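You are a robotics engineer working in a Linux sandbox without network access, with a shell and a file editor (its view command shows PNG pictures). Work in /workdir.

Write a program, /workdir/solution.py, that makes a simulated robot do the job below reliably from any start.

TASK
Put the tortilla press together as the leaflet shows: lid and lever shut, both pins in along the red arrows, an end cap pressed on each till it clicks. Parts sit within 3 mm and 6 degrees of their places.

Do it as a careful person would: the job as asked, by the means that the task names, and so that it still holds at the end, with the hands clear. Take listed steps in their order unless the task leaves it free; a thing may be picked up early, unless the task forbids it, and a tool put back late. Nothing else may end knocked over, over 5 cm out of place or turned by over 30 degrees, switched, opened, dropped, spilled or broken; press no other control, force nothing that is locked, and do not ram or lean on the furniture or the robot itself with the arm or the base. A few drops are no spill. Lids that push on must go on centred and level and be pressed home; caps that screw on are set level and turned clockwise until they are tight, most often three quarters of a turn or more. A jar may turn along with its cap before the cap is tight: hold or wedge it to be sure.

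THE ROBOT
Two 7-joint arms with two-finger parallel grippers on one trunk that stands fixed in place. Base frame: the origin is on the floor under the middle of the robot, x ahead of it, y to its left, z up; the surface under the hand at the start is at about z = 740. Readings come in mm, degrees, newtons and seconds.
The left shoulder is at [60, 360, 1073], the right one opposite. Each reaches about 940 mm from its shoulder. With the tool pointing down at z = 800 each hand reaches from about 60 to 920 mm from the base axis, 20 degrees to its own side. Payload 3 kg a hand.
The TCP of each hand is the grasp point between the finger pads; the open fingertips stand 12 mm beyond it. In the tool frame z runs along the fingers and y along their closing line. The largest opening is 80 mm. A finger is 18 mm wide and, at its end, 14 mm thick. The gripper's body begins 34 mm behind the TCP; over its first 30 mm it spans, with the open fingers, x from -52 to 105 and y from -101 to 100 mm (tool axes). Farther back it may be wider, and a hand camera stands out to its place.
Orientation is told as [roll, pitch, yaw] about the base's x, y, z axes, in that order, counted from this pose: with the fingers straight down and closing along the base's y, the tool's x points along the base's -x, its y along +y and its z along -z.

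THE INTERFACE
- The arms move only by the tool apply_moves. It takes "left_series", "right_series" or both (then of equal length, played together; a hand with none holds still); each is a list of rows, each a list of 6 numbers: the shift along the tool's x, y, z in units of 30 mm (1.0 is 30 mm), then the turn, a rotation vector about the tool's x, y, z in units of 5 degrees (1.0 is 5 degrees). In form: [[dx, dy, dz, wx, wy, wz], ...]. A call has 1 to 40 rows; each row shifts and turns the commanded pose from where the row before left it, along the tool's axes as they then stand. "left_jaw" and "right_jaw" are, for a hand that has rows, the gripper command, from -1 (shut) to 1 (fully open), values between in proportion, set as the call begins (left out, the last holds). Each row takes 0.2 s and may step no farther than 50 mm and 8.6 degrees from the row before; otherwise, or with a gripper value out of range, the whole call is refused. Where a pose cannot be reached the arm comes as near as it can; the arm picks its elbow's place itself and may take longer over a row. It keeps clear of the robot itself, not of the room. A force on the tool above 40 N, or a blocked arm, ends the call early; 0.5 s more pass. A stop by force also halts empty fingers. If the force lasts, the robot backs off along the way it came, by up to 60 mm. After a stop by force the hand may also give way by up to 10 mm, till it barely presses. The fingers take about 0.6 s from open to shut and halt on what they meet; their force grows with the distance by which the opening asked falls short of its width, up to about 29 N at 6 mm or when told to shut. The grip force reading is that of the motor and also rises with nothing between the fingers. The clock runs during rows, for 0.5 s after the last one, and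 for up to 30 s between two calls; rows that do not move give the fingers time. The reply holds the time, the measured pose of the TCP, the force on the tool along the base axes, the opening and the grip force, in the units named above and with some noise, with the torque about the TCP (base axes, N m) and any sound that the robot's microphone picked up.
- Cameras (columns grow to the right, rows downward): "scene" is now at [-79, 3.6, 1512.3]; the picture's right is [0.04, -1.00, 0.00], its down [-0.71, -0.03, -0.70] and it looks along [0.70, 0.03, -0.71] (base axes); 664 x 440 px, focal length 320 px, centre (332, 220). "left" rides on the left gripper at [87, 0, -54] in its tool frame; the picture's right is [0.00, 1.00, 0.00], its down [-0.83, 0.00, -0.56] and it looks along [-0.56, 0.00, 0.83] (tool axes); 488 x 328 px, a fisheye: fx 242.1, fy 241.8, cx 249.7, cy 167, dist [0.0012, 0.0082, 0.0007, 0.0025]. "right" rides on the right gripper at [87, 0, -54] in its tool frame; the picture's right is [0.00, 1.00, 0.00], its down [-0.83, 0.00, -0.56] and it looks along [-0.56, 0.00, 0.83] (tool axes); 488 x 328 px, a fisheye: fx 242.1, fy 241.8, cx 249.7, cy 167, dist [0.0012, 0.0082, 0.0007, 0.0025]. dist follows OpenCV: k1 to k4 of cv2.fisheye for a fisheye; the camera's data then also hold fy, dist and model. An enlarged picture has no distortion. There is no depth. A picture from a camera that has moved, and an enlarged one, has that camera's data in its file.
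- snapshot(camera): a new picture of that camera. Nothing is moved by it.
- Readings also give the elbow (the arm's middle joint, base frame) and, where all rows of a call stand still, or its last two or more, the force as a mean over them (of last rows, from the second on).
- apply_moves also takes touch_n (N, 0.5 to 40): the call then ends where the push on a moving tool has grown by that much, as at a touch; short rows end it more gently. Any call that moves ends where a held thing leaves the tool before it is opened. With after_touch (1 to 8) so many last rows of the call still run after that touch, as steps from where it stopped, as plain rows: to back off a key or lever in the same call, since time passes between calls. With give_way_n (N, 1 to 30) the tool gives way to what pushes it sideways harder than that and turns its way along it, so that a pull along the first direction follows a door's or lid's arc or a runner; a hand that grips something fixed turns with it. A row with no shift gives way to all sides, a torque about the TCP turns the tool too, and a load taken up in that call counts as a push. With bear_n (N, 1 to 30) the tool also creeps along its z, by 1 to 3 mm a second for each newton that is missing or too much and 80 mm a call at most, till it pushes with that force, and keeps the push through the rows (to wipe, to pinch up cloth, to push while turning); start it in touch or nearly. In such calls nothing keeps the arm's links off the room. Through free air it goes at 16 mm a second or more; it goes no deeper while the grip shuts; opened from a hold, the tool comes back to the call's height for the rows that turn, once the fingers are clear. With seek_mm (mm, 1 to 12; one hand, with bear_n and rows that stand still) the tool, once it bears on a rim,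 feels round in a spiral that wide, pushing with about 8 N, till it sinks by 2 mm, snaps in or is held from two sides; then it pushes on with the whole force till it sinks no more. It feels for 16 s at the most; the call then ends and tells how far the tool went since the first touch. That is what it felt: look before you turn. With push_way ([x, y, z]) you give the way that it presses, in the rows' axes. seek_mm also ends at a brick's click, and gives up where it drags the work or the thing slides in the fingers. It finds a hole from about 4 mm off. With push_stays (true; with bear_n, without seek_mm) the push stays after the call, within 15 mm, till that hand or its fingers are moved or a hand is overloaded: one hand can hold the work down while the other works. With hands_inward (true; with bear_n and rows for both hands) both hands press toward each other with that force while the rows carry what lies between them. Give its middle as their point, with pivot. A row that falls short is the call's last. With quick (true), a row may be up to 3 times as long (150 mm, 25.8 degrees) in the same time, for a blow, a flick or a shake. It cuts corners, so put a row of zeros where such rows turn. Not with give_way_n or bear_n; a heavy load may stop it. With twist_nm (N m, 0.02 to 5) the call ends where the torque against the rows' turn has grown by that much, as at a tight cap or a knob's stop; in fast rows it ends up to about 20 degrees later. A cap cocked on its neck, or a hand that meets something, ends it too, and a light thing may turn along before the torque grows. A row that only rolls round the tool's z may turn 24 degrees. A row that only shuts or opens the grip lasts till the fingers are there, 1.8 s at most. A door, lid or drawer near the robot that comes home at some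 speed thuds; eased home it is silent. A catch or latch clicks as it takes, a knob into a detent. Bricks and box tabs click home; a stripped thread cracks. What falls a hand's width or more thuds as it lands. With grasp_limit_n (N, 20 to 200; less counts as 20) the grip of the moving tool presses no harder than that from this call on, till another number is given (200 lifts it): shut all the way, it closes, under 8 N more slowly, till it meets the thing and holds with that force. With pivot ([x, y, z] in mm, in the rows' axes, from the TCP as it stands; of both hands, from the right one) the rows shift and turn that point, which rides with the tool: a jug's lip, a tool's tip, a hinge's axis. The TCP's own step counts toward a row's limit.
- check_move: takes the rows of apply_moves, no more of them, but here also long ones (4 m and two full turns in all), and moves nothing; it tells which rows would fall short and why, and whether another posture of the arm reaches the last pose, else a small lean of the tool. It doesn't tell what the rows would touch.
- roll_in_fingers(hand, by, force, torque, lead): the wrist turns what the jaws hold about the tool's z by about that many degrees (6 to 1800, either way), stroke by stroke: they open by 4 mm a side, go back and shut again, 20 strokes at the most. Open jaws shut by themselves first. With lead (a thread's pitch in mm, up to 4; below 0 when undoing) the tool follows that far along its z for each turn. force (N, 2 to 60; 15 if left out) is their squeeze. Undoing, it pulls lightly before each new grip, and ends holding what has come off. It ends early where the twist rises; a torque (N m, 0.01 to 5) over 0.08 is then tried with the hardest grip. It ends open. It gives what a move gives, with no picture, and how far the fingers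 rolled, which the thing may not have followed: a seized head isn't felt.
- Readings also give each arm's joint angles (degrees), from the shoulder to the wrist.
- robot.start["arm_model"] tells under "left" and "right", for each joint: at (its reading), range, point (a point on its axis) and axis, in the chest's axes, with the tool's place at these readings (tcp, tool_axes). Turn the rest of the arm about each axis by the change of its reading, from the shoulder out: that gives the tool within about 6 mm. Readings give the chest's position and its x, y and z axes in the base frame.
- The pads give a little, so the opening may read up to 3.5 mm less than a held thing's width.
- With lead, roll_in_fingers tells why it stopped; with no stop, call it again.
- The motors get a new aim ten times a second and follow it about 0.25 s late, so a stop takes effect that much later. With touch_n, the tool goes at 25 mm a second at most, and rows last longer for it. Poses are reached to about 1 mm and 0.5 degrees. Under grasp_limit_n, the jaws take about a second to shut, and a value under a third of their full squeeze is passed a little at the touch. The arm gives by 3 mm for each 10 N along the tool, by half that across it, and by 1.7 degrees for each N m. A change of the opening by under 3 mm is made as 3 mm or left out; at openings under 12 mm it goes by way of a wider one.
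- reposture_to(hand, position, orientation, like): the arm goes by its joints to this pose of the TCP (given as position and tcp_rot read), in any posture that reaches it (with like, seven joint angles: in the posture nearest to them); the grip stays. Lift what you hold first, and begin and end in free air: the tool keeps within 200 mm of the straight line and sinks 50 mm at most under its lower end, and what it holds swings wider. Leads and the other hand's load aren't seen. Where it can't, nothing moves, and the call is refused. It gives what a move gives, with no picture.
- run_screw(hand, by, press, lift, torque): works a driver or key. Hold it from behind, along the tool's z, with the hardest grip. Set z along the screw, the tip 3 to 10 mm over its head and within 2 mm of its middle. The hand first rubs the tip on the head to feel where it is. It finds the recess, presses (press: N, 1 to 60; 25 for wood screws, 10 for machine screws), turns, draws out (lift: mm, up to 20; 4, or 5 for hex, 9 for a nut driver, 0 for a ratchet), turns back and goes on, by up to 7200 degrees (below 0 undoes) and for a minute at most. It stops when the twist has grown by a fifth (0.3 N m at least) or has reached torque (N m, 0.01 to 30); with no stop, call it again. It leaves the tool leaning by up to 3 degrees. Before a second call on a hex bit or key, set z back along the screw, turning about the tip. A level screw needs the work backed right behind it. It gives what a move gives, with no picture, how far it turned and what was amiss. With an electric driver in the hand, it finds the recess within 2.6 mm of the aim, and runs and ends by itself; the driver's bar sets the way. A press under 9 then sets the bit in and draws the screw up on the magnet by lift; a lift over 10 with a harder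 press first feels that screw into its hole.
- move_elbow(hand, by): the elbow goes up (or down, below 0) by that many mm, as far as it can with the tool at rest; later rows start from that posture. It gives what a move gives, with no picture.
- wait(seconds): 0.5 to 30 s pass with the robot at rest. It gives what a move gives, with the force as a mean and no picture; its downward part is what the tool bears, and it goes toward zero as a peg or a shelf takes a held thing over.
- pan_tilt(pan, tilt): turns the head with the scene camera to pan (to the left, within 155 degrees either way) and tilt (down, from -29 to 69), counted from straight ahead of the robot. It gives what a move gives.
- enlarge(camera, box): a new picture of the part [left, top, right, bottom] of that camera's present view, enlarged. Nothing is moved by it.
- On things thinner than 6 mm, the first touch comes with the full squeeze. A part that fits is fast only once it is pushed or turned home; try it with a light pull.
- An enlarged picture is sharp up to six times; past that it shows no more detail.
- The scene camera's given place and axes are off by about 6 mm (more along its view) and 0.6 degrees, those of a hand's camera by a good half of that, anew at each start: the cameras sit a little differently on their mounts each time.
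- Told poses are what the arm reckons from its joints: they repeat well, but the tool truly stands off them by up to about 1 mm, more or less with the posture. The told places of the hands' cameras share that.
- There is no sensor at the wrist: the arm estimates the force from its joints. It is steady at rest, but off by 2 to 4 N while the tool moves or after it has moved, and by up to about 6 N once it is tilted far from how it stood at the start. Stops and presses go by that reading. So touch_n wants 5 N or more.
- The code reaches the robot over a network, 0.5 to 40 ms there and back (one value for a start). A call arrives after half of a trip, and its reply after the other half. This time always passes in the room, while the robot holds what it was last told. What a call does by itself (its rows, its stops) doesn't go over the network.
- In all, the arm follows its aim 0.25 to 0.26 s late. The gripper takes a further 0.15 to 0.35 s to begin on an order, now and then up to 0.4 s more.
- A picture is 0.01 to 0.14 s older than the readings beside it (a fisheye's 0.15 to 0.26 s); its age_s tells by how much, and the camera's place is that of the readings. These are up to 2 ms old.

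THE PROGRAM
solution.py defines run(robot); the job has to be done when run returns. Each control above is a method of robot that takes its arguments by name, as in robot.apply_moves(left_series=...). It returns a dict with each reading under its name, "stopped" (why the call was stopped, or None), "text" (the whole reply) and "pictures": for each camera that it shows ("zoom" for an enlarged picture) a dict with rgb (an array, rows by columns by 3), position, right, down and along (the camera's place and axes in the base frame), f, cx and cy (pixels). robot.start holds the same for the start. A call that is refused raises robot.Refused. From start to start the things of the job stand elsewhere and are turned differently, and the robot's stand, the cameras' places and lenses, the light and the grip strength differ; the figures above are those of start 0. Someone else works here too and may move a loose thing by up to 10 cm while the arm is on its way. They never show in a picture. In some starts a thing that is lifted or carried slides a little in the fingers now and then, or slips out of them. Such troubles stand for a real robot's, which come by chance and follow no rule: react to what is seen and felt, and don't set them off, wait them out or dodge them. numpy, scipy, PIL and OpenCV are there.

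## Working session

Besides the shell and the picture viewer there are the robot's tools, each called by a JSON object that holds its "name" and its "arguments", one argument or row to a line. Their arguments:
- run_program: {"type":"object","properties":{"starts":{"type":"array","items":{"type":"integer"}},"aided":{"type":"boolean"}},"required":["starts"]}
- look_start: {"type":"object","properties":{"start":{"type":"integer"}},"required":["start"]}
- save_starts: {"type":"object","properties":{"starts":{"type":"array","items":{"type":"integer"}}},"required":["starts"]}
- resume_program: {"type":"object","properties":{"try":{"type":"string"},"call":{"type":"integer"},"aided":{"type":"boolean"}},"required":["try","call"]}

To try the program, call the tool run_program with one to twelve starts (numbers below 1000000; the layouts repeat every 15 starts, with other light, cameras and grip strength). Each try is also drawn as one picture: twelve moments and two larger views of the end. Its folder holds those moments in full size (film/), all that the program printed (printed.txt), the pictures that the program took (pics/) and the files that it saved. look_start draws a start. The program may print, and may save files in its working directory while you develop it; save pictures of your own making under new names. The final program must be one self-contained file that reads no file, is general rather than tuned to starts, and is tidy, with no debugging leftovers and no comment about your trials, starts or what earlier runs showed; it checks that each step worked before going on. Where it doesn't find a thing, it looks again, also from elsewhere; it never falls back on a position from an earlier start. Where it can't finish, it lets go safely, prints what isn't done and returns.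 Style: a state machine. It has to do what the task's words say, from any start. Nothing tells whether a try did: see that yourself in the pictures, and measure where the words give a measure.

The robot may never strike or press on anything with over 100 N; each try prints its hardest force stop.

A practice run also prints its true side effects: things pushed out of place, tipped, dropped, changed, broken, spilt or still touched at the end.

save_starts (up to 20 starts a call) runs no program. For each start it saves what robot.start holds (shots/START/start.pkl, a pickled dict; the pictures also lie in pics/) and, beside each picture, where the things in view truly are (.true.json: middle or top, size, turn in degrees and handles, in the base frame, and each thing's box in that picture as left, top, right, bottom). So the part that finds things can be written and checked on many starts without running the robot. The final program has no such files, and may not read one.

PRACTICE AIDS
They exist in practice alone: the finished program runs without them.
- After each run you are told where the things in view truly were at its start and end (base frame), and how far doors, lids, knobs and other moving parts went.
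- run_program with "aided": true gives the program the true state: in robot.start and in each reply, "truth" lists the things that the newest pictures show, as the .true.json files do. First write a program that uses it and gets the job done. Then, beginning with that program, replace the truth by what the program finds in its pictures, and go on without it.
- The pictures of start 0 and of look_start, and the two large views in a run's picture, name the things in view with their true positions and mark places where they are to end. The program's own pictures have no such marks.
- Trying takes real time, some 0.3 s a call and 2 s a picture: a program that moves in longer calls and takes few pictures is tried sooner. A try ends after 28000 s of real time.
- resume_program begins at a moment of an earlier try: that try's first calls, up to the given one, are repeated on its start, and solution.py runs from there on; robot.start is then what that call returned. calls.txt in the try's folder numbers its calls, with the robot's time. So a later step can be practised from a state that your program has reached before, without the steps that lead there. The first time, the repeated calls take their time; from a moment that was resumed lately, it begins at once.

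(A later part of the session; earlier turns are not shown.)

```bash
cd /workdir && cat src/30_vision.py
```

```text
# ---------------------------------------------------------------- vision

class Camera:
    """How far a camera truly sits from where it is said to be."""

    def __init__(self, shift, tilt):
        self.pose = Pose()
        self.slack = np.repeat([shift, tilt], 3)


def told_pose(picture):
    u, _, vt = np.linalg.svd(np.column_stack([picture["right"], picture["down"], picture["along"]]))
    return Pose(picture["position"], u @ vt)


def stitched(tiles):
    """One picture out of several enlargements that were taken from the same place."""
    f = float(np.median([tile["f"] for tile in tiles]))
    spans = np.array([(np.array([[0, 0], tile["rgb"].shape[1::-1]]) - [tile["cx"], tile["cy"]]) * f / tile["f"]
                      for tile in tiles])
    centre = -spans[:, 0].min(0)
    size = tuple(int(n) for n in spans[:, 1].max(0) + centre)
    total = np.zeros((size[1], size[0], 4), np.float32)
    for tile, span in zip(tiles, spans):
        rows, columns = (np.minimum(np.arange(n), np.arange(n)[::-1]) + 0.01 for n in tile["rgb"].shape[:2])
        weight = np.outer(rows, columns)[..., None]
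        scale = f / tile["f"]
        shift = span[0] + centre + (scale - 1) / 2
        total += cv2.warpAffine(np.dstack([tile["rgb"] * weight, weight]).astype(np.float32),
                                np.array([[scale, 0, shift[0]], [0, scale, shift[1]]]), size)
    covered = total[..., 3] > 0
    rgb = total[..., :3] / np.maximum(total[..., 3:], 1e-9)
    rgb[~covered] = np.median(rgb[covered], axis=0)
    return dict(tiles[0], rgb=rgb.round().astype(np.uint8), f=f, cx=centre[0], cy=centre[1])


class View:
    """An undistorted picture; `hands` lists the (shape, pose) of grippers that may hide things in it."""

    def __init__(self, picture, camera, hands=()):
        self.rgb, self.camera, self.hands = picture["rgb"], camera, list(hands)
        self.told = told_pose(picture)
        self.f, self.centre = picture["f"], np.array([picture["cx"], picture["cy"]]) - 0.5
        self.size = np.array(self.rgb.shape[1::-1])
        self.image = cv2.GaussianBlur(np.log(self.rgb.astype(np.float32) + 25), (0, 0), 1.0)

    @property
    def pose(self):
        return self.told @ self.camera.pose

    def redness(self):
        excess = self.image[..., 0] - self.image[..., 1:].max(2)
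        return np.clip((excess - 0.38) / 0.2, 0, 1)

    def reds(self):
        """This view with no edges but those round what is red."""
        view = copy.copy(self)
        view.image = np.dstack([self.redness / 2] * 2)
        return view

    def project(self, points):
        seen = self.pose.inv(points)
        return self.centre + self.f * seen[:, :2] / np.maximum(seen[:, 2:], 1.0)

    def shows(self, points, blockers=()):
        pixels = self.project(points)
        shown = ((pixels > 3) & (pixels < self.size - 4)).all(1)
        eye = self.pose.p
        for shape, pose in [*blockers, *self.hands]:
            rays, middle = unit(points - eye), pose(shape.middle) - eye
            near = np.flatnonzero(shown & (np.linalg.norm(np.cross(rays, middle), axis=1) < shape.radius))
            if len(near):
                shown[near] = ~shape.hides(pose.inv(points[near]), pose.inv(eye))
        return shown

    def sample(self, image, pixels):
        pixels = pixels.astype(np.float32)
        return cv2.remap(image, pixels[..., 0], pixels[..., 1], cv2.INTER_LINEAR, borderMode=cv2.BORDER_REPLICATE)

    def edges_near(self, pixels, normals, reach):
        """Offset and sharpness (0 to 1) of the three clearest edges within `reach` pixels along each normal."""
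        offsets = np.arange(-reach - 2, reach + 3)
        lines = pixels[:, None] + offsets[:, None] * normals[:, None]
        beside = 2 * normals[:, None, ::-1] * [1, -1]
        colours = sum(self.sample(self.image, lines + k * beside) for k in (-1, 0, 1)) / 3
        slope = np.linalg.norm(colours[:, 2:] - colours[:, :-2], axis=2) / 2
        before, here, after = slope[:, :-2], slope[:, 1:-1], slope[:, 2:]
        peaks = np.where((here > before) & (here >= after), here, 0)
        fraction = np.clip(0.5 * (before - after) / np.minimum(before - 2 * here + after, -1e-9), -0.5, 0.5)
        best = np.argsort(-peaks, axis=1)[:, :3]
        strength = np.take_along_axis(peaks, best, 1) ** 2
        return offsets[2:-2][best] + np.take_along_axis(fraction, best, 1), strength / (strength + 0.04 ** 2)

    def colour_fit(self, shape, pose, blockers, if_hidden):
        """How far (0 to 1) the picture is red where a shape is."""
        skin, red = shape.skin
        points = pose(skin[red])
        points = points[self.shows(points, blockers)]
        if len(points) <= 0.3 * red.sum():
            return if_hidden if red.any() else 1.0
        return min(1.0, self.sample(self.redness, self.project(points)[None]).mean() / 0.5)

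    def shows_hole(self, centre, axis, radius):
        """Whether a round face is clearly darker in its middle than at its rim."""
        inner, rim = (self.sample(self.image, self.project(circle(centre, axis, share * radius))[None])[..., 0]
                      for share in (0.33, 0.8))
        return np.median(rim) - np.percentile(inner, 20) > 0.22

    def unexplained(self, known):
        """A mask of the picture: 0 on the known (shape, pose) pairs, 1 elsewhere."""
        mask = np.ones(self.rgb.shape[:2], np.float32)
        for shape, pose in known:
            for solid in shape.solids:
                if self.pose.inv(pose(solid.corners))[:, 2].min() > 10:
                    cv2.fillConvexPoly(mask, cv2.convexHull(self.project(pose(solid.corners)).astype(np.int32)), 0)
        return cv2.erode(mask, np.ones((5, 5)))

    def plan_maps(self, corner, cells, cell, z, mask):
        """The plane at height z seen from above: eight maps of edges by their direction, then one of red."""
        fine = cell / 2
        to_camera = self.pose.inv
        lens = np.array([[self.f, 0, self.centre[0]], [0, self.f, self.centre[1]], [0, 0, 1]])
        warp = lens @ np.column_stack([fine * to_camera.R[:, :2], to_camera([*corner, z])])
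        step = fine * self.f / max(to_camera([*(corner + cells * fine), z])[2], 30.0)
        image = cv2.GaussianBlur(self.image, (0, 0), 0.4 * step) if step > 1.5 else self.image
        plan, red, mask = (cv2.warpPerspective(source, warp, tuple(int(n) for n in 2 * cells), borderMode=border,
                                               flags=cv2.INTER_LINEAR | cv2.WARP_INVERSE_MAP)
                           for source, border in ((image, cv2.BORDER_REPLICATE), (self.redness, cv2.BORDER_CONSTANT),
                                                  (mask, cv2.BORDER_CONSTANT)))
        gx, gy = (cv2.Sobel(plan, -1, *order, scale=1 / 8) for order in ((1, 0), (0, 1)))
        cosine, sine = (gx * gx - gy * gy).sum(2), (2 * gx * gy).sum(2)
        power = np.hypot(cosine, sine) + 1e-9
        sharpness = mask * power / (power + 0.05 ** 2)
        maps = []
        for angle in np.arange(8) * np.pi / 4:
            agreement = np.maximum((cosine * math.cos(angle) + sine * math.sin(angle)) / power, 0)
            maps.append(cv2.blur(cv2.dilate(sharpness * agreement ** 2, np.ones((3, 3))), (3, 3))[::2, ::2])
        maps = [maps[k] - 0.4 * maps[k - 4] for k in range(8)]
        return maps + [np.ascontiguousarray((red * mask)[::2, ::2])]


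def likeness(view, shape, lies, middle, half, cell, known):
    """For each lie, a map of how well the view shows the shape at the places within `half` cells of `middle`."""
    border = math.ceil((shape.radius + norm(shape.middle) + 30) / cell)
    corner = middle[:2] - (half + border) * cell
    wide, high = 2 * half + 1
    eye = view.pose.p
    mask = view.unexplained([*known, *view.hands])
    maps = functools.lru_cache(maxsize=None)(lambda z: view.plan_maps(corner, 2 * (half + border) + 1, cell, z, mask))
    skin, red = shape.skin
    reds = skin[red][np.linspace(0, red.sum() - 1, 24).astype(int)] if red.any() else skin[:0]
    for lie in lies:
        pose = Pose([*middle[:2], lie.p[2]], lie.R)
        points, ways, weights = shape.outline(pose.inv(eye))
        order = np.searchsorted(np.cumsum(weights), (np.arange(64) + 0.5) / 64 * weights.sum())
        points, ways = pose(points[order]), ways[order] @ pose.R.T
        sights = (points - eye) / (points - eye)[:, 2:]
        ways = ways - ways[:, 2:] * sights
        kinds = np.round(np.arctan2(ways[:, 0], -ways[:, 1]) * 8 / np.pi).astype(int) % 8
        points, kinds = np.vstack([points, pose(reds)]), np.r_[kinds, np.full(len(reds), 8)]
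        levels = np.round(points[:, 2] / (8 * cell)) * 8 * cell
        points = eye + (points - eye) * ((levels - eye[2]) / (points[:, 2] - eye[2]))[:, None]
        places = np.clip(np.round((points[:, :2] - middle[:2]) / cell).astype(int) + border, 0, 2 * border)
        score = np.zeros((high, wide), np.float32)
        for level, kind, (i, j) in zip(levels, kinds, places):
            score += maps(level)[kind][j:j + high, i:i + wide]
        yield score / len(kinds)


def search(views, shape, lies, middle, reach, cell, known=(), count=3):
    """The likeliest poses of a shape, best first.

    Each lie gives a height and an orientation; it is tried at all places within `reach` (x, y) of `middle`.
    """
    half = np.ceil(np.broadcast_to(reach, 2) / cell).astype(int)
    best, which = np.full(2 * half[::-1] + 1, -1, np.float32), np.zeros(2 * half[::-1] + 1, int)
    for index, scores in enumerate(zip(*(likeness(view, shape, lies, middle, half, cell, known) for view in views))):
        score = sum(scores) / len(views)
        which[score > best] = index
        best = np.maximum(best, score)
    found = []
    apart = max(1, round(0.25 * shape.radius / cell))
    for _ in range(count):
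        j, i = np.unravel_index(np.argmax(best), best.shape)
        if best[j, i] <= 0:
            break
        lie = lies[which[j, i]]
        found.append((float(best[j, i]), Pose([*(middle[:2] + ([i, j] - half) * cell), lie.p[2]], lie.R)))
        best[max(0, j - apart):j + apart + 1, max(0, i - apart):i + apart + 1] = -1
    return found


class Guess:
    """A shape at a pose; `slack` tells how far it may be from the expected one, in mm and degrees along its axes."""

    def __init__(self, shape, pose, slack, views=None, expected=None, focus=(0, math.inf)):
        self.shape, self.pose, self.slack, self.views = shape, pose, np.array(slack, float), views
        self.expected = expected or pose
        self.focus = focus      # centre and radius of the piece of the shape that counts
        self.support = 0.0      # the share of its visible outline that lies on edges of the pictures
        self.shown = 0.0        # the length of that outline in mm
        self.score = 0.0        # how sure it is that the thing is there


class Match:
    """The outline of a guess in a view, and the edges of the picture near it; lengths are in mm."""

    def __init__(self, view, guess, blockers, reach):
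        self.view, self.guess = view, guess
        camera = view.pose
        points, ways, weights = guess.shape.outline(guess.pose.inv(camera.p))
        counted = np.linalg.norm(points - guess.focus[0], axis=1) < guess.focus[1]
        points, ways = guess.pose(points), ways @ guess.pose.R.T
        self.normals = np.cross(unit(points - camera.p), ways)
        shown = counted & view.shows(points, blockers) & (np.linalg.norm(self.normals, axis=1) > 0.3)
        self.points, self.normals, self.weights = points[shown], unit(self.normals[shown]), weights[shown]
        if shown.any():
            pixels = view.project(self.points)
            across = unit((view.project(self.points + 0.1 * ways[shown]) - pixels)[:, ::-1] * [1, -1])
            rate = ((view.project(self.points + 0.1 * self.normals) - pixels) * across).sum(1)[:, None] / 0.1
            self.pixel = float(np.median(1 / np.abs(rate)))
            self.reach = max(reach, 2.5 * self.pixel)
            offsets, self.sharpness = view.edges_near(pixels, across, math.ceil(self.reach / self.pixel))
            self.offsets = offsets / rate

    def leverage(self, frame):
        """How the outline moves along its normals as the frame shifts and turns along its own axes."""
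        turning = np.radians(np.cross(self.points - frame.p, self.normals))
        return np.hstack([self.normals @ frame.R, turning @ frame.R])

    def pull(self, moved, width):
        """Where each point is drawn to and how firmly, once the outline has moved that far."""
        shares = self.sharpness * np.exp(-0.5 * ((self.offsets - moved[:, None]) / width) ** 2)
        total = shares.sum(1)
        return (shares * self.offsets).sum(1) / (total + 1e-9), self.weights * total / (total + 0.15)

    def support(self):
        tolerance = 0.45 + 0.9 * self.pixel
        return self.weights @ (self.sharpness * np.exp(-0.5 * (self.offsets / tolerance) ** 2)).max(1)


def fit(views, guesses, blockers=(), cameras=(), reaches=(6, 4, 2.5, 1.5, 1)):
    """Moves the guesses, and the listed cameras, till the outlines lie on the edges in the views."""
    bodies = [*guesses, *cameras]
    starts = [guess.expected for guess in guesses] + [camera.pose for camera in cameras]
    columns = {body: slice(6 * k, 6 * k + 6) for k, body in enumerate(bodies)}
    stiffness = 1 / np.concatenate([body.slack for body in bodies]) ** 2

    def matches(reach):
        every = (Match(view, guess, [*blockers, *((g.shape, g.pose) for g in guesses
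                                                  if g is not guess and view in (g.views or views))], reach)
                 for guess in guesses for view in guess.views or views)
        return [match for match in every if len(match.points)]

    for reach in reaches:
        found = matches(reach)
        slopes = [np.zeros((len(match.points), len(stiffness))) for match in found]
        for match, slope in zip(found, slopes):
            slope[:, columns[match.guess]] = match.leverage(match.guess.pose)
            if match.view.camera in columns:
                slope[:, columns[match.view.camera]] = -match.leverage(match.view.pose)
        strain = np.concatenate([np.r_[(start.inv @ body.pose).p, turn_vector(start.R.T @ body.pose.R)]
                                 for start, body in zip(starts, bodies)])
        step = np.zeros(len(stiffness))
        for share in (0.5, 0.4, 0.33, 0.33):
            matrix, force = np.diag(stiffness), -stiffness * strain
            for match, slope in zip(found, slopes):
                goal, weights = match.pull(slope @ step, share * match.reach)
                weights = weights / (0.4 ** 2 + match.pixel ** 2 + (0.2 * match.reach) ** 2)
                matrix = matrix + slope.T @ (weights[:, None] * slope)
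                force = force + slope.T @ (weights * goal)
            step = np.linalg.solve(matrix, force)
        for body in bodies:
            body.pose = body.pose @ Pose(step[columns[body]][:3], turn(step[columns[body]][3:]))
    found = matches(reaches[-1])
    for guess in guesses:
        own = [match for match in found if match.guess is guess]
        weight = sum(match.weights.sum() for match in own)
        guess.shown = weight * guess.shape.spacing
        guess.support = sum(match.support() for match in own) / max(weight, 1e-9)
```

```bash
cd /workdir && cat src/40_world.py
```

```text
# ---------------------------------------------------------------- the things and where they are

TABLE_Z = 740.0


class Grip:
    """The tool in a thing's axes: closing along x, its camera toward `way` * y, its fingers pitched toward +y.

    With a `side` the same grip is turned about the thing's y; the thing is then laid down with that side up.
    """

    def __init__(self, y, z, way, width, opening, pitch=0, side=0, frame=Pose(), laid=Pose()):
        self.pose = rolled(Pose(), side) @ frame @ Pose([0, y, z], rx(pitch) @ frame_along(-EZ, way * EY))
        self.laid = rolled(laid, -side)
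        self.width, self.opening = width, opening


def rolled(pose, roll):
    return pose @ Pose(R=ry(roll))


def stands(pose):
    return abs(pose.R[2, 1]) > 0.7


def both_ways(*angles):
    return (0, *(side * angle for angle in angles for side in (1, -1)))


PITCHES = both_ways(10, 20, 30)
SIDES = (0, 90, 180, 270)
HANDLE = Pose(HANDLE_START, frame_along(np.cross(EX, HANDLE_WAY)))


def spine_grips(places, ways=(1, -1)):
    return [Grip(y, 27, way, 14, 40, pitch) for pitch in PITCHES for way in ways for y in places]


def bar_grips(places, ways=(-1, 1), sides=(0,), pitches=PITCHES):
    return [Grip(y, 7, way, 14, 28, pitch, side) for pitch in pitches for way in ways for y in places for side in sides]


def handle_grips():
    return [Grip(y, z, way, 16, 26, pitch, 0, rolled(HANDLE, roll + side), rolled(Pose(), -side))
            for z in (4, 8) for roll in both_ways(15, 30, 34) for pitch in both_ways(15) for way in (1, -1)
            for y in (20, 40, 60) for side in SIDES]


def toppling_grips():
    """On a cap that stands on its end; it is put down so far tilted that it falls on its side."""
    return [Grip(-8.5, 4.6, -1, 17, 32, 55, side, laid=Pose(3 * EZ, rx(-30))) for side in range(0, 360, 30)]


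def ear_grips(hole):
    return [Grip(hole[1], hole[2] + 5, way, 48, 80, pitch) for pitch in PITCHES for way in (1, -1)]


def centring_grips(aside):
    """On the lever and the lid's spine at once."""
    return [Grip(0, 55, way, 14, 34, pitch, frame=Pose(aside * EX)) for pitch in PITCHES for way in (1, -1)]


class Kind:
    """What is known beforehand about a sort of thing: how it is searched for, and how it is gripped."""

    def __init__(self, name, shape, cell, yaws, lie=Pose(), twins=(), slack=(6, 6, 0.2, 0.03, 0.03, 5), enough=0.45,
                 nudges=(), grips=(), spare_grips=(), rolls=(0,), rises=(0,)):
        self.name, self.shape, self.cell, self.yaws = name, shape, cell, yaws
        self.lie = lie                      # its pose at yaw 0 when it rests on a level face
        self.twins = [Pose(), *twins]       # turns that leave it looking much the same
        self.slack, self.enough = np.array(slack, float), enough
        self.nudges = nudges                # and small moves that do
        self.grips = grips                  # by which it is fitted with the camera on the hinge, best first
        self.spare_grips = spare_grips      # by which it is only brought within reach
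        self.rolls = rolls                  # turns about its y by which a grip may differ
        self.rises = rises                  # and mm by which it may be higher

    def poses(self, height, lie=None):
        lie = lie or self.lie
        return [Pose(lie.p + height * EZ, rz(yaw) @ lie.R) for yaw in self.yaws]


def yaws(step, low=0, high=360):
    return np.arange(low, high, step)


HALF_TURN = Pose(R=rz(180))
ON_PIN_REST, ON_CAP_REST = Pose(30 * EZ), Pose(29 * EZ)

TABLE_KIND = Kind("table", TABLE, 8, yaws(1, -1, 2), slack=(20, 20, 0.1, 0.01, 0.01, 0.5), enough=0.15)
LEAFLET_KIND = Kind("leaflet", LEAFLET, 6, yaws(3, -45, 46), slack=(10, 10, 0.2, 0.03, 0.03, 3), enough=0.2)
BASE_KIND = Kind("base", BASE, 4, yaws(5), twins=[HALF_TURN], enough=0.4)
LID_KIND = Kind("lid", LID, 4, yaws(6), slack=(6, 6, 1.5, 1, 1, 5),
                grips=spine_grips([40, 25, 55], [1]), spare_grips=spine_grips([12, -45, 70]))
LEVER_KIND = Kind("lever", LEVER, 3, yaws(4), Pose(14 * EZ), [rolled(Pose(), side) for side in SIDES[1:]],
                  slack=(6, 6, 6, 4, 4, 4), nudges=[Pose(by * EY) for by in (-10, -5, 5, 10)],
                  grips=bar_grips([55, 45, 65, 35], [-1]),
                  spare_grips=bar_grips([85, 55, 115, 25], sides=SIDES) + handle_grips(),
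                  rolls=both_ways(5, 10), rises=(0, 2, 4))
PIN_KIND = Kind("pin", PIN, 1.5, yaws(6), Pose(9 * EZ, rx(-5)), slack=(3, 3, 1.5, 2, 0.1, 6),
                nudges=[Pose(4 * EY), Pose(-4 * EY), Pose(R=rz(4)), Pose(R=rz(-4))],
                grips=[Grip(0, 3, -1, 17, 36)],
                spare_grips=[Grip(0, 3, way, 17, 36, pitch) for pitch in PITCHES for way in (-1, 1)],
                rolls=both_ways(5, 10, 15, 20, 25), rises=(0, 1.5))
CAP_KIND = Kind("cap", CAP, 1.5, yaws(15, 90, 270), Pose(9 * EZ), [Pose(R=rx(-90))], slack=(3, 3, 1.5, 2, 0.1, 15),
                grips=[Grip(-7.5, 10, 1, 17, 30, 35), Grip(-5, 10, -1, 17, 30, 25)],
                spare_grips=[Grip(0, 7, way, 17, 32, pitch) for pitch in PITCHES for way in (-1, 1)] + toppling_grips(),
                rolls=both_ways(5, 10, 15), rises=(0, 1))
PIN_REST_KIND = Kind("pin rest", PIN_REST, 3, yaws(5, 0, 180), twins=[HALF_TURN], enough=0.35)
CAP_REST_KIND = Kind("cap rest", CAP_REST, 3, yaws(5, 0, 180), enough=0.35)
LEVER_REST_KIND = Kind("lever rest", LEVER_REST, 3, yaws(4, 0, 180), twins=[HALF_TURN], enough=0.35)


class Step:
    """A part, its seat on the base, and the way out of that seat to where the part is free."""

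    def __init__(self, name, kind, seat, out, sides, hole):
        self.name, self.kind, self.seat, self.out, self.sides, self.hole = name, kind, seat, out, sides, hole
        self.small = kind in (PIN_KIND, CAP_KIND)
        self.rolls = kind.rolls if self.small else (0,)

    def offsets(self, seen):
        """How far a part at that pose in the base's axes is out and aside (mm) and turned (degrees), at the hinge."""
        point = self.seat.p if self.small else self.hole
        off = seen(self.seat.inv(point)) - point
        out = off @ unit(self.out)
        angle = angle_between(seen.R[:, 1], self.seat.R[:, 1]) if self.small else self.seat.gap(seen)[1]
        return out, norm(off - out * unit(self.out)), angle


def hinge_steps(name, kind, seat, sides, hole):
    return [Step(name, kind, seat, 28 * EZ, sides, hole),
            Step("pin of the " + name, PIN_KIND, Pose(hole + 30 * EX, rz(90)), 68 * EX, ["right"], hole),
            Step("cap of the " + name, CAP_KIND, Pose(hole - 32.5 * EX, rz(-90)), -19 * EX, ["left"], hole)]


STEPS = (hinge_steps("lid", LID_KIND, Pose(PLATE_TOP * EZ), ["left", "right"], LOW_BORE)
         + hinge_steps("lever", LEVER_KIND, Pose(TALL_BORE), ["right", "left"], TALL_BORE))
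BACKING = Grip(-19.3, 6, -1, 0, 0, 25)      # shut fingertips against the head of a pin
PRESSING = Grip(-22.3, 5, 1, 0, 0, 35)      # and against the end of a cap


@functools.lru_cache(maxsize=None)
def press_shape(done):
    """The base with the parts of that many steps on it."""
    return press_shape(done - 1).joined(STEPS[done - 1].kind.shape, STEPS[done - 1].seat) if done else BASE


class Thing:
    def __init__(self, kind, pose=None):
        self.kind, self.name, self.shape = kind, kind.name, kind.shape
        self.pose = pose        # None while it is not found, or in a hand

    @property
    def body(self):
        return self.shape, self.pose

    @property
    def middle(self):
        return self.pose(self.shape.middle)


def clearance(shape, pose, bodies, limit=30.0):
    """The least distance, up to `limit`, between a shape at a pose and some (shape, pose) pairs."""
    least = limit
    middle, inverse = pose(shape.middle), pose.inv
    for other, where in bodies:
        if norm(where(other.middle) - middle) < shape.radius + other.radius + least:
            points = (inverse @ where)(other.skin[0])
            near = ((points > shape.low - least) & (points < shape.high + least)).all(1)
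            if near.any():
                least = min(least, shape.distances(points[near]).min())
    return least


class World:
    def __init__(self):
        self.table, self.leaflet, self.base = Thing(TABLE_KIND), Thing(LEAFLET_KIND), Thing(BASE_KIND)
        self.pin_rest, self.cap_rest = Thing(PIN_REST_KIND), Thing(CAP_REST_KIND)
        self.rests = [Thing(LEVER_REST_KIND), self.pin_rest, self.cap_rest]
        self.loose = [Thing(step.kind) for step in STEPS]       # the parts that are not on the press yet

    @property
    def done(self):
        return len(STEPS) - len(self.loose)

    @property
    def things(self):
        return sorted([self.base, self.leaflet, *self.loose, *self.rests],
                      key=lambda thing: (thing.kind in (PIN_KIND, CAP_KIND), thing in self.rests))

    def parts(self, kind, base=None):
        """The loose parts of a kind that have been found, the nearest to the base first."""
        found = [thing for thing in self.loose if thing.kind is kind and thing.pose]
        return sorted(found, key=lambda thing: norm(thing.middle - (base or self.base.pose).p))

    def used_up(self, index, base):
        """The loose parts that are taken for the steps up to that one."""
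        kinds = [step.kind for step in STEPS[self.done:index + 1]]
        return [thing for kind in set(kinds) for thing in self.parts(kind, base)[:kinds.count(kind)]]

    def bodies(self, *left_out):
        return [thing.body for thing in self.things if thing.pose and thing not in left_out]

    def seated(self):
        return [(step.kind.shape, self.base.pose @ step.seat) for step in STEPS[:self.done]]

    def count_in(self, thing):
        """Makes a part that is seated a piece of the press."""
        self.loose.remove(thing)
        self.base.shape = press_shape(self.done)

    def count_out(self):
        """Takes the last step back, so that it is checked again; gives its part."""
        step = STEPS[self.done - 1]
        self.loose.append(Thing(step.kind, self.base.pose @ step.seat))
        self.base.shape = press_shape(self.done)
        return self.loose[-1]

    def inside(self, points):
        """How far some points stay inside the table's front and side edges."""
        x, y, _ = self.table.pose.inv(np.atleast_2d(points)).T
        return min(x.min(), 600 - np.abs(y).max())

    def haunts(self, thing):
        """Where a thing may be, as (poses, middle, reach): groups of areas, the likeliest group first."""
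        kind = thing.kind
        if thing is self.table:
            return self.nearby(thing, 30) if thing.pose else [[(kind.poses(TABLE_Z), np.array([570, 100]), (170, 300))]]
        corner = self.table.pose.p[:2]
        if thing is self.leaflet:
            return [[(kind.poses(TABLE_Z), corner + [480, 0], (250, 500))]]
        groups = [[(kind.poses(TABLE_Z), corner + [290, y], (290, 200)) for y in (-400, 0, 400)]]
        for rest, sort, lie in ((self.pin_rest, PIN_KIND, ON_PIN_REST), (self.cap_rest, CAP_KIND, ON_CAP_REST)):
            if kind is sort and rest.pose:
                groups.insert(0, [(kind.poses(TABLE_Z, lie), rest.middle, 55)])
        if self.base.pose and thing in self.loose:
            groups.append([(kind.poses(TABLE_Z + height), self.base.middle, 130) for height in (PLATE_TOP, 48)])
        return groups

    def nearby(self, thing, reach):
        """The haunt of a thing that has been seen, but only roughly."""
        turns = thing.kind.yaws[1:7] - thing.kind.yaws[0]
        axes = np.eye(3) if stands(thing.pose) else thing.pose.R
        return [[([Pose(thing.pose.p, rz(yaw) @ axes) for yaw in both_ways(*turns)], thing.pose.p, reach)]]

    def rate(self, thing, pose, views, others, reaches=(6, 4, 2.5, 1.5, 1), slack=None, expected=None):
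        """Fits a thing from that pose on; the guess gets a score, 0 where the thing cannot be there."""
        guess = Guess(thing.shape, pose, thing.kind.slack if slack is None else slack, expected=expected)
        fit(views, [guess], others, reaches=reaches)
        whole = thing.shape.outline(guess.pose.inv(views[0].pose.p))[2].sum() * thing.shape.spacing
        guess.score = guess.support * min(1.0, guess.shown / (0.3 * whole))
        return guess

    def refine(self, thing, pose, views, others):
        """The best fit of a thing from that pose on and from some beside it."""
        return max((self.rate(thing, pose @ nudge, views, others, (4, 2.5, 1.5, 1))
                    for nudge in (Pose(), *thing.kind.nudges)), key=lambda guess: guess.score)

    def find(self, thing, views, groups, left_out=()):
        """Searches the first view for a thing, and tries what is like it on all views; tells whether it was found."""
        kind, others = thing.kind, self.bodies(thing, *left_out)
        for areas in groups:
            under = [self.base] if areas[0][0][0].p[2] > TABLE_Z + 25 else []
            known = self.bodies(thing, *left_out, *self.rests, *under)
            hits = sorted((hit for area in areas for hit in search(views[0], thing.shape, *area, kind.cell, known)),
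                          key=lambda hit: -hit[0])
            rated = []
            for (likeness, pose), twin in itertools.product(hits[:4], kind.twins):
                if likeness > 0.7 * hits[0][0]:
                    guess = self.rate(thing, pose @ twin, views, others, (1.5 * kind.cell + 2,) * len(views) + (4, 2.5, 1.5))
                    guess = self.refine(thing, guess.pose, views, others) if len(views) > 1 else guess
                    if thing in self.loose:
                        guess.score *= views[0].colour_fit(thing.shape, guess.pose, others)
                    rated.append((likeness + guess.score - 0.05 * stands(guess.pose), guess))
            for _, guess in sorted(rated, key=lambda pair: -pair[0]):
                if guess.score > kind.enough and (thing is self.table or self.may_be(thing, guess.pose, others)):
                    thing.pose = guess.pose
                    return True
        return False

    def may_be(self, thing, pose, others):
        return self.inside(pose(thing.shape.middle)) > 0 and clearance(thing.shape, pose, others) > -9
```

```bash
cd /workdir && cat src/50_arm.py src/60_plan.py
```

```text
# ---------------------------------------------------------------- the arms

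class Trouble(Exception):
    """A step did not go as it should."""


MOUNT = Pose([86.6, 0, -53.7], frame_along([-0.5616, 0, 0.8274], EY))       # a hand's camera in tool axes
FISHEYE_F, FISHEYE_CENTRE, FISHEYE_SIZE = 242.0, np.array([249.7, 167.0]), np.array([488, 328])
STILL = [[0.0] * 6]
PALM_ROOM = 3.0         # mm that the body of a hand stays farther from things than its fingers


def rows_through(poses):
    return [np.r_[a.inv(b.p) / 30, turn_vector(a.R.T @ b.R) / 5].tolist() for a, b in zip(poses, poses[1:])]


def room(tool, opening, bodies, limit=30.0):
    """How far a hand at that pose is from the bodies and the table, up to `limit`."""
    least = limit
    for shape, extra in ((PALM, PALM_ROOM), (fingers_shape(round(opening)), 0.0)):
        least = min(least, tool(shape.corners)[:, 2].min() - TABLE_Z - extra)
        least = clearance(shape, tool, bodies, least + extra) - extra
    return least


class Load:
    """A thing in a hand."""

    def __init__(self, thing, place, grip):
        self.thing, self.grip = thing, grip
        self.place = self.first_place = place       # its pose in tool axes, now and when it was gripped
        self.tries = 0


class Arm:
    def __init__(self, rig, side):
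        self.rig, self.side = rig, side
        self.sign = 1 if side == "left" else -1
        self.shoulder = np.array([60.0, 360.0 * self.sign, 1073.0])
        self.park = Pose([480, 510 * self.sign, 1050], DOWN)
        self.camera = Camera(3.0, 0.4)
        self.offset = np.zeros(3)       # from the told TCP to where the told camera puts it
        self.load = None
        self.told, self.opening, self.force = Pose(), 80.0, np.zeros(3)

    def read(self, reply):
        if self.side + "_position" in reply:
            angles = Rotation.from_euler("xyz", reply[self.side + "_tcp_rot"], degrees=True)
            self.told = Pose(reply[self.side + "_position"], angles.as_matrix() @ DOWN)
            self.opening = reply[self.side + "_opening"]
            self.force = np.array(reply.get(self.side + "_mean force", reply[self.side + "_contact_force"]))

    @property
    def pose(self):
        return self.told.shifted(self.offset)

    @property
    def hand(self):
        return [(PALM, self.pose), (fingers_shape(round(self.opening)), self.pose)]

    @property
    def other(self):
        return self.rig.arms["right" if self.side == "left" else "left"]

    def lean_and_twist(self, tool):
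        """The tool's lean as a rotation vector, its yaw as the wrist gets there, and the middle of the wrist's range."""
        axis = tool.R[:, 2]
        lean = unit([axis[1], -axis[0], 0]) * angle_between(-EZ, axis)
        middle = heading(tool.p - 207 * axis - self.shoulder) - 45 * self.sign
        return lean, middle + wrap(Pose(R=turn(-lean) @ tool.R).yaw - middle), middle

    def spans(self, tool, margin):
        """Whether the arm is long enough; the tool may hold many positions."""
        x, y, z = ((self.shoulder - tool.p) @ tool.R).T
        return np.hypot(np.hypot(x, y) - 88, z + 207) < 719.4 - margin

    def reaches(self, tool, margin=10.0):
        if tool.R[2, 2] > -0.5 or not self.spans(tool, margin):
            return False
        _, twist, middle = self.lean_and_twist(tool)
        return abs(twist - middle) < 155 - margin

    def line(self, start, goal, step):
        """Poses from start to goal, about `step` mm apart, that turn the wrist the way it can go."""
        (lean, twist, _), (lean_to, twist_to, _) = self.lean_and_twist(start), self.lean_and_twist(goal)
        count = math.ceil(max(norm(goal.p - start.p), 5 * math.hypot(norm(lean_to - lean), twist_to - twist), 0.01) / step)
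        return [Pose(start.p + part * (goal.p - start.p),
                     turn(lean + part * (lean_to - lean)) @ rz(twist + part * (twist_to - twist)) @ DOWN)
                for part in np.arange(1, count + 1) / count]

    def play(self, rows, **options):
        """Runs rows; tells whether a touch that was asked for ended them."""
        for first in range(0, len(rows), 38):
            reply = self.rig.call("apply_moves", **{self.side + "_series": rows[first:first + 38] + STILL * 2}, **options)
            if self.load and self.opening < 3:
                name, self.load = self.load.thing.name, None
                raise Trouble(f"the {name} slipped out of the {self.side} hand")
            if reply["stopped"] and "touch_n" not in options:
                raise Trouble(f"the {self.side} arm was stopped: {reply['stopped']}")
            if reply["stopped"]:
                return True
        return False

    def follow(self, poses, **options):
        touched = self.play(rows_through([self.pose, *poses]), **options)
        distance, angle = self.pose.gap(poses[-1])
        if not touched and (distance > 15 or angle > 6):
            raise Trouble(f"the {self.side} arm fell short by {distance:.0f} mm and {angle:.0f} degrees")
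        return touched

    def move(self, goal, step=15, **options):
        return self.follow(self.line(self.pose, goal, step), **options)

    def feel(self, goal, force=8):
        """Goes slowly, and tells whether it touched something on the way."""
        return self.move(goal, 4, touch_n=force)

    def settle(self, goal):
        for _ in range(4):
            distance, angle = self.pose.gap(goal)
            if distance < 0.25 and angle < 0.2:
                break
            self.move(goal, 6)

    def shift_rows(self, by, step):
        """Rows that shift the commanded pose, which under a load is not the measured one."""
        count = max(1, math.ceil(norm(by) / step))
        return [np.r_[by @ self.pose.R / (30 * count), 0, 0, 0].tolist()] * count

    def shift(self, by, step=10, **options):
        return self.play(self.shift_rows(by, step), **options)

    def jaws(self, opening):
        if opening == 0 or abs(opening - self.opening) > 2:
            self.play(STILL * 4, **{self.side + "_jaw": min(opening / 40 - 1, 1.0)})

    def free(self, tool, bodies, limit):
        """The clearance of the hand and its load at that pose, up to `limit`."""
        least = room(tool, self.opening, bodies, limit)
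        if self.load:
            shape, pose = self.load.thing.shape, tool @ self.load.place
            least = clearance(shape, pose, bodies, min(least, pose(shape.corners)[:, 2].min() - TABLE_Z))
        return least

    def routes(self, goal):
        """Ways to a goal that keep clear of what is known, the lowest first."""
        bodies = self.rig.world.bodies() + self.other.hand
        start, margin = self.pose, 18.0 if self.load else 35.0
        rise, sink = (self.free(pose, bodies, margin) for pose in (start, goal))
        for inward, height in itertools.product((0, 60, 150), (0, 70, 100, 130, 170, 220, 280)):
            first, last = (Pose([*pose.p[:2], max(pose.p[2], TABLE_Z + height)], pose.R) for pose in (start, goal))
            near_first, near_last = (pose.shifted(-inward * EX) for pose in (first, last))
            corners = [start, first, near_first, near_last, last, goal]
            limits = [min(rise, margin) - 3, min(rise, margin) - 3, margin, min(sink, margin) - 3, min(sink, margin) - 3]
            legs = [(self.line(a, b, 20 if self.load else 35), limit)
                    for a, b, limit in zip(corners, corners[1:], limits) if max(a.gap(b)) > 0.01]
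            if all(self.reaches(pose, -8) and self.free(pose, bodies, limit + 1) >= limit
                   for leg, limit in legs for pose in leg):
                yield [leg for leg, _ in legs]

    def travel(self, goal):
        if max(self.pose.gap(goal)) < 3:
            return
        legs = next(self.routes(goal), None)
        if legs is None:
            raise Trouble(f"there is no free way for the {self.side} arm")
        self.follow([pose for leg in legs for pose in [*leg, leg[-1]]])

    def look(self, middle, radius):
        """An enlarged view of a ball in the room."""
        self.rig.call("wait", seconds=0.5)
        seen = (self.pose @ MOUNT).inv(middle)
        pixel = FISHEYE_CENTRE + FISHEYE_F * unit(seen[:2]) * math.atan2(norm(seen[:2]), seen[2])
        half = min(FISHEYE_F * math.atan2(radius, norm(seen)), FISHEYE_SIZE[1] / 2)
        pixel = np.clip(pixel, half, FISHEYE_SIZE - half)
        reply = self.rig.call("enlarge", camera=self.side, box=np.r_[pixel - half, pixel + half].tolist())
        picture = reply["pictures"]["zoom"]
        self.offset = (told_pose(picture) @ MOUNT.inv).p - self.told.p
        return View(picture, self.camera, self.hand + self.other.hand)

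    def viewpoints(self, point, distance, yaws, leans):
        """Tool poses in reach and clear of things, from which the camera looks at a point in these directions."""
        bodies = self.rig.world.bodies() + self.other.hand
        for farther, lean, yaw in itertools.product((0, 60, 130), leans, yaws):
            camera = Pose(R=rz(yaw) @ ry(lean) @ DOWN) @ MOUNT
            tool = Pose(point - (distance + farther) * camera.R[:, 2], camera.R) @ MOUNT.inv
            if self.reaches(tool, 15) and self.free(tool, bodies, 36) > 35:
                yield tool


class Rig:
    """The robot, with its readings kept up to date."""

    def __init__(self, robot, world):
        self.robot, self.world = robot, world
        self.arms = {side: Arm(self, side) for side in ("left", "right")}
        self.scene = Camera(6.0, 0.6)
        self.head = robot.start["head pan, tilt"]
        self.sounds = []
        for arm in self.arms.values():
            arm.read(robot.start)

    def call(self, control, **arguments):
        try:
            reply = getattr(self.robot, control)(**arguments)
        except self.robot.Refused as refusal:
            raise Trouble(f"{control} was refused: {refusal}") from refusal
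        for arm in self.arms.values():
            arm.read(reply)
        if reply.get("heard"):
            self.sounds.append(str(reply["heard"]))
        return reply

    def overview(self):
        """A sharp picture of the whole table, put together from enlargements of the scene camera."""
        self.call("wait", seconds=0.5)
        whole = View(self.call("snapshot", camera="scene")["pictures"]["scene"], self.scene)
        tiles = []
        for x, y in itertools.product((630, 930), (-380, 50, 480)):
            middle = np.array([[x, y, TABLE_Z]])
            half = whole.size * (whole.f * 300 / whole.pose.inv(middle)[0, 2] / whole.size[0])
            pixel = np.clip(whole.project(middle)[0], half, whole.size - half)
            reply = self.call("enlarge", camera="scene", box=np.r_[pixel - half, pixel + half].tolist())
            tiles.append(reply["pictures"]["zoom"])
        return View(stitched(tiles), self.scene, [body for arm in self.arms.values() for body in arm.hand])


# ---------------------------------------------------------------- planning

HOVER = 90.0        # mm that a hand stands back from a grip to look at it


def backed(tool, by):
    return tool @ Pose(-by * EZ)


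class Seating:
    """How an arm works at the press: its grip, the seat as rolled for it, and how far short of that it stops."""

    def __init__(self, arm, grip, seat, short, cost):
        self.arm, self.grip, self.seat, self.short, self.cost = arm, grip, seat, short, cost


class Picking:
    """How an arm takes a thing."""

    def __init__(self, arm, thing, grip, roll, rise):
        self.arm, self.thing, self.grip, self.roll, self.rise = arm, thing, grip, roll, rise

    @property
    def tool(self):
        return (rolled(self.thing.pose, self.roll) @ self.grip.pose).shifted(self.rise * EZ)


@functools.lru_cache(maxsize=None)
def approaches(index, grip):
    """The ways to a step's seat that keep a hand off the press, as (roll, short, tool poses in the base's axes)."""
    step, base, ways = STEPS[index], Pose(TABLE_Z * EZ), []
    for roll in step.rolls:
        for short in (8, 18, 28) if step.kind is PIN_KIND and grip.width else (0,):
            out = step.out if grip.width else 20 * unit(step.out)
            tools = [rolled(step.seat, roll).shifted(by) @ grip.pose for by in (short * unit(out), out)]
            if room(base @ tools[0], min(grip.opening, 32), [(press_shape(index), base)], 2) > 1:
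                ways.append((roll, short, [*tools, tools[0].toward(tools[1], 0.5)]))
                break
    return ways


class Planner:
    """Chooses arms, grips and places that are in reach and clear of things."""

    def __init__(self, world, arms):
        self.world, self.arms = world, arms

    def seatings(self, index, base, others, grips=None, margin=2.0):
        """The ways to work at a step's seat, roughly the best first; they cost more where they lean or are tight."""
        step = STEPS[index]
        for rank, grip in enumerate(grips or step.kind.grips):
            for (roll, short, tools), side in itertools.product(approaches(index, grip), step.sides):
                arm, tools, gap = self.arms[side], [base @ tool for tool in tools], 20.0
                if all(arm.reaches(tool, 6 + 2 * margin) for tool in tools):
                    for tool in tools:
                        gap = room(tool, grip.opening, others, gap) if gap > margin else gap
                    if gap > margin:
                        cost = abs(roll) + 100 / gap - 5 + 10 * rank / len(step.kind.grips)
                        yield Seating(arm, grip, rolled(step.seat, roll), short, cost)

    def seating(self, *arguments):
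        return min(itertools.islice(self.seatings(*arguments), 3), key=lambda seating: seating.cost, default=None)

    def pickings(self, thing, grips, arms=None, others=None, margin=8.0):
        others = self.world.bodies(thing) if others is None else others
        kind = thing.kind
        for roll, rise, grip, arm in itertools.product(kind.rolls, kind.rises, grips, arms or self.arms.values()):
            picking = Picking(arm, thing, grip, roll, rise)
            tool = picking.tool
            if (arm.reaches(tool, margin) and arm.reaches(backed(tool, HOVER), 0)
                    and all(room(backed(tool, by), grip.opening, others, 2) > 1 for by in (0, 25))
                    and clearance(PALM, tool, [thing.body], 5) > PALM_ROOM):
                yield picking

    def present_seatings(self, part):
        """The best seating for the present step with each arm and grip that has one."""
        world, best = self.world, {}
        for seating in sorted(self.seatings(world.done, world.base.pose, world.bodies(part, world.base)),
                              key=lambda seating: seating.cost):
            best.setdefault((seating.arm, seating.grip), seating)
        return best

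    def fetching(self, part):
        """The best way to take a part so that the same hand can fit it, or None."""
        seatings = self.present_seatings(part)
        return next((way for way in self.pickings(part, part.kind.grips) if (way.arm, way.grip) in seatings), None)

    def tasks(self, first):
        """What the hands have to do at the press from a step on to the end of its hinge, as (step's index, grips)."""
        last = first // 3 * 3 + 2
        return [(last - 1, [BACKING])] + [(index, STEPS[index].kind.grips) for index in range(last, first - 1, -1)]

    def hinge_cost(self, base, first, margin):
        """How awkward those tasks are with the base at that pose; infinite if one can't be done."""
        world, cost = self.world, 0.0
        if world.inside(base(FEET)) < 10:
            cost = 20.0 if first < 3 else math.inf
        for index, grips in self.tasks(first):
            others = world.bodies(world.base, *world.used_up(index, base))
            seating = self.seating(index, base, others, grips, margin)
            if seating is None:
                return math.inf
            cost += seating.cost
        return cost

    def blocks(self, base):
        """Whether the press at that pose would be in the way of taking the next parts."""
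        for index in range(self.world.done, self.world.done // 3 * 3 + 3):
            kind, press = STEPS[index].kind, [(press_shape(index), base)]
            ways = [way for thing in self.world.parts(kind)
                    for way in itertools.islice(self.pickings(thing, kind.grips, others=[]), 4)]
            if ways and all(clearance(PALM, way.tool, press) < 12 for way in ways):
                return True
        return False

    def work_places(self, spacing):
        """Poses of the base at which the present hinge can be finished, the best first."""
        world, base, poses, rated = self.world, self.world.base, [], []
        grid = np.array([[x, y, base.pose.p[2]] for x in range(540, 840, spacing) for y in range(-120, 300, spacing)])
        for yaw in range(-150, -49, 10):
            spanned = [np.any([self.arms[side].spans(Pose(grid, rz(yaw)) @ tools[0], 16) for grip in grips[:10]
                               for _, _, tools in approaches(index, grip) for side in STEPS[index].sides], axis=0)
                       for index, grips in self.tasks(world.done)]
            poses += [Pose(place, rz(yaw)) for place in grid[np.all(spanned, axis=0)]]
        others = world.bodies(base)
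        for effort, pose in sorted(((norm(pose.p - base.pose.p) / 15 + abs(pose.yaw + 100) / 10, pose) for pose in poses),
                                   key=lambda pair: pair[0]):
            if sum(cost < effort + 2 for cost, _ in rated) >= 8:
                break
            gap = clearance(base.shape, pose, others, 20) if world.inside(pose(FEET[:4])) > 25 else 0
            if gap > 7:
                cost = self.hinge_cost(pose, world.done, 4) + 100 / gap - 5
                if cost < math.inf:
                    later = min(self.hinge_cost(pose, 3, 4) / 2, 10) if world.done < 3 else 0
                    rated.append((effort + cost + later, pose))
        return (pose for _, pose in sorted(rated, key=lambda pair: pair[0]) if not self.blocks(pose))

    def tracks(self, goal, margin):
        """Ways for the base to slide to a goal without touching anything, the shortest first."""
        world, base = self.world, self.world.base
        start, others = base.pose, world.bodies(base)
        margin = min(margin, *(clearance(base.shape, pose, others) - 1 for pose in (start, goal)))
        feet = FEET if all(world.inside(pose(FEET)) > 10 for pose in (start, goal)) else FEET[:4]
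        brink = min(8, world.inside(start(feet)) - 2)
        short_turn = wrap(goal.yaw - start.yaw)
        detours = sorted(itertools.product(range(-75, 76, 25), repeat=2), key=norm)
        for detour, turning, shares in itertools.product(detours, (short_turn, short_turn - math.copysign(360, short_turn)),
                                                         ((0.5, 0.5), (0, 1), (0, 0), (1, 1))):
            if abs(turning) > 230:
                continue
            via = (start.p + goal.p) / 2 + [*detour, 0]
            corners = np.array([[*start.p, 0], *([*via, share * turning] for share in shares), [*goal.p, turning]])
            track = [Pose(place[:3], rz(place[3]) @ start.R) for a, b in zip(corners, corners[1:]) if norm(b - a) > 1
                     for place in np.linspace(a, b, math.ceil(norm((b - a) * [1, 1, 1, 3]) / 9) + 1)[1:]]
            if all(world.inside(pose(feet)) > brink and clearance(base.shape, pose, others) > margin
                   for pose in track[::2]):
                yield track

    def sliding(self):
        """How to bring the base to a work place, as (picking, track), or None."""
        world, base = self.world, self.world.base
        grips = ear_grips(TALL_BORE) * (world.done < 5) + ear_grips(LOW_BORE) * (world.done < 2)
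        grips += [Grip(TALL_BORE[1] + 45, 66, way, 14, 34, pitch) for pitch in PITCHES for way in (1, -1) if world.done > 4]
        pickings, others = list(self.pickings(base, grips)), world.bodies(base)
        places = ((goal, margin) for spacing, margin in ((18, 12), (8, 5))
                  for goal in itertools.islice(self.work_places(spacing), 12))
        for goal, margin in places:
            for track, picking in itertools.product(itertools.islice(self.tracks(goal, margin), 8), pickings):
                tools = [pose @ picking.grip.pose for pose in track]
                twists = [picking.arm.lean_and_twist(tool)[1] for tool in [picking.tool, *tools]]
                if (np.abs(np.diff(twists)).max() < 90 and all(picking.arm.reaches(tool) for tool in tools)
                        and all(room(tool, 80, others, 9) > 8 for tool in tools[::-2])):
                    return picking, track
        return None

    def handover(self, lever):
        """How one hand takes the lever and the other takes it over a quarter turn on, as (picking, pose, grip), or None."""
        pickings = list(self.pickings(lever, bar_grips([115, 55, 45], sides=SIDES[1:], pitches=both_ways(10, 20))))
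        seatings = self.present_seatings(lever)
        grips = [grip for _, grip in seatings] + bar_grips([55, 115], sides=(0, 90, 270), pitches=[0])
        for grip, picking in itertools.product(grips, pickings):
            given, taken, taker = picking.grip.pose, grip.pose, picking.arm.other
            apart = taken.p[1] - given.p[1]
            if (abs(apart) < 55 or given.R[1, 0] * apart > 0 or taken.R[1, 0] * apart < 0
                    or abs(given.R[:, 1] @ taken.R[:, 1]) > 0.5 or given.R[1, 2] * apart < -5 or taken.R[1, 2] * apart > 5):
                continue
            axes = frame_along(given.R[:, 2] + taken.R[:, 2], given.R[:, 2] - taken.R[:, 2])
            held = Pose([560, 0, TABLE_Z + 190], frame_along(-EZ, -picking.arm.sign * EY) @ axes.T)
            pose = held @ Pose(-(given.p + taken.p) / 2)
            if picking.arm.reaches(pose @ given) and taker.reaches(pose @ taken):
                return picking, pose, grip
        return None

    def places(self, part, near):
        """Free places on the table for a part, the nearest to a pose first."""
        world, lie = self.world, part.kind.lie
        others, middle = world.bodies(part), part.shape.middle
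        poses = [Pose([x, y, TABLE_Z + lie.p[2]], rz(yaw) @ lie.R) @ Pose(-middle * [1, 1, 0])
                 for x in range(580, 860, 40) for y in range(-440, 520, 40) for yaw in yaws(30)]
        poses.sort(key=lambda pose: norm(pose(middle) - near(middle)) + angle_between(pose.R[:, 1], near.R[:, 1]) / 2)
        return (pose for pose in poses
                if world.inside(pose(part.shape.corners)) > 45 and clearance(part.shape, pose, others) > 20)

    def laying(self, arm, part, grip, near):
        """A pose at which a hand can lay a part down and from which it can be fetched, or None."""
        others = self.world.bodies(part)
        fitting = list(self.present_seatings(part)) or list(itertools.product(self.arms.values(), part.kind.grips))
        for pose in self.places(part, near):
            down = next(self.pickings(Thing(part.kind, pose @ grip.laid), [grip], [arm], others, 20), None)
            if down and any(any(self.pickings(Thing(part.kind, pose), [fit_grip], [fitter], others, 20))
                            for fitter, fit_grip in fitting[:6]):
                return rolled(down.thing.pose, down.roll)
        return None

    def free_place(self, arm):
        pose = self.laying(arm, arm.load.thing, arm.load.grip, arm.pose @ arm.load.place)
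        if pose is None:
            raise Trouble(f"there is no free place for the {arm.load.thing.name}")
        return pose

    def ferrying(self, part):
        """How to lay a part where it can be fetched from, as (picking, its new pose), or None."""
        for picking in itertools.islice(self.pickings(part, part.kind.spare_grips, margin=1), 4):
            pose = self.laying(picking.arm, part, picking.grip, part.pose)
            if pose:
                return picking, pose
        return None
```

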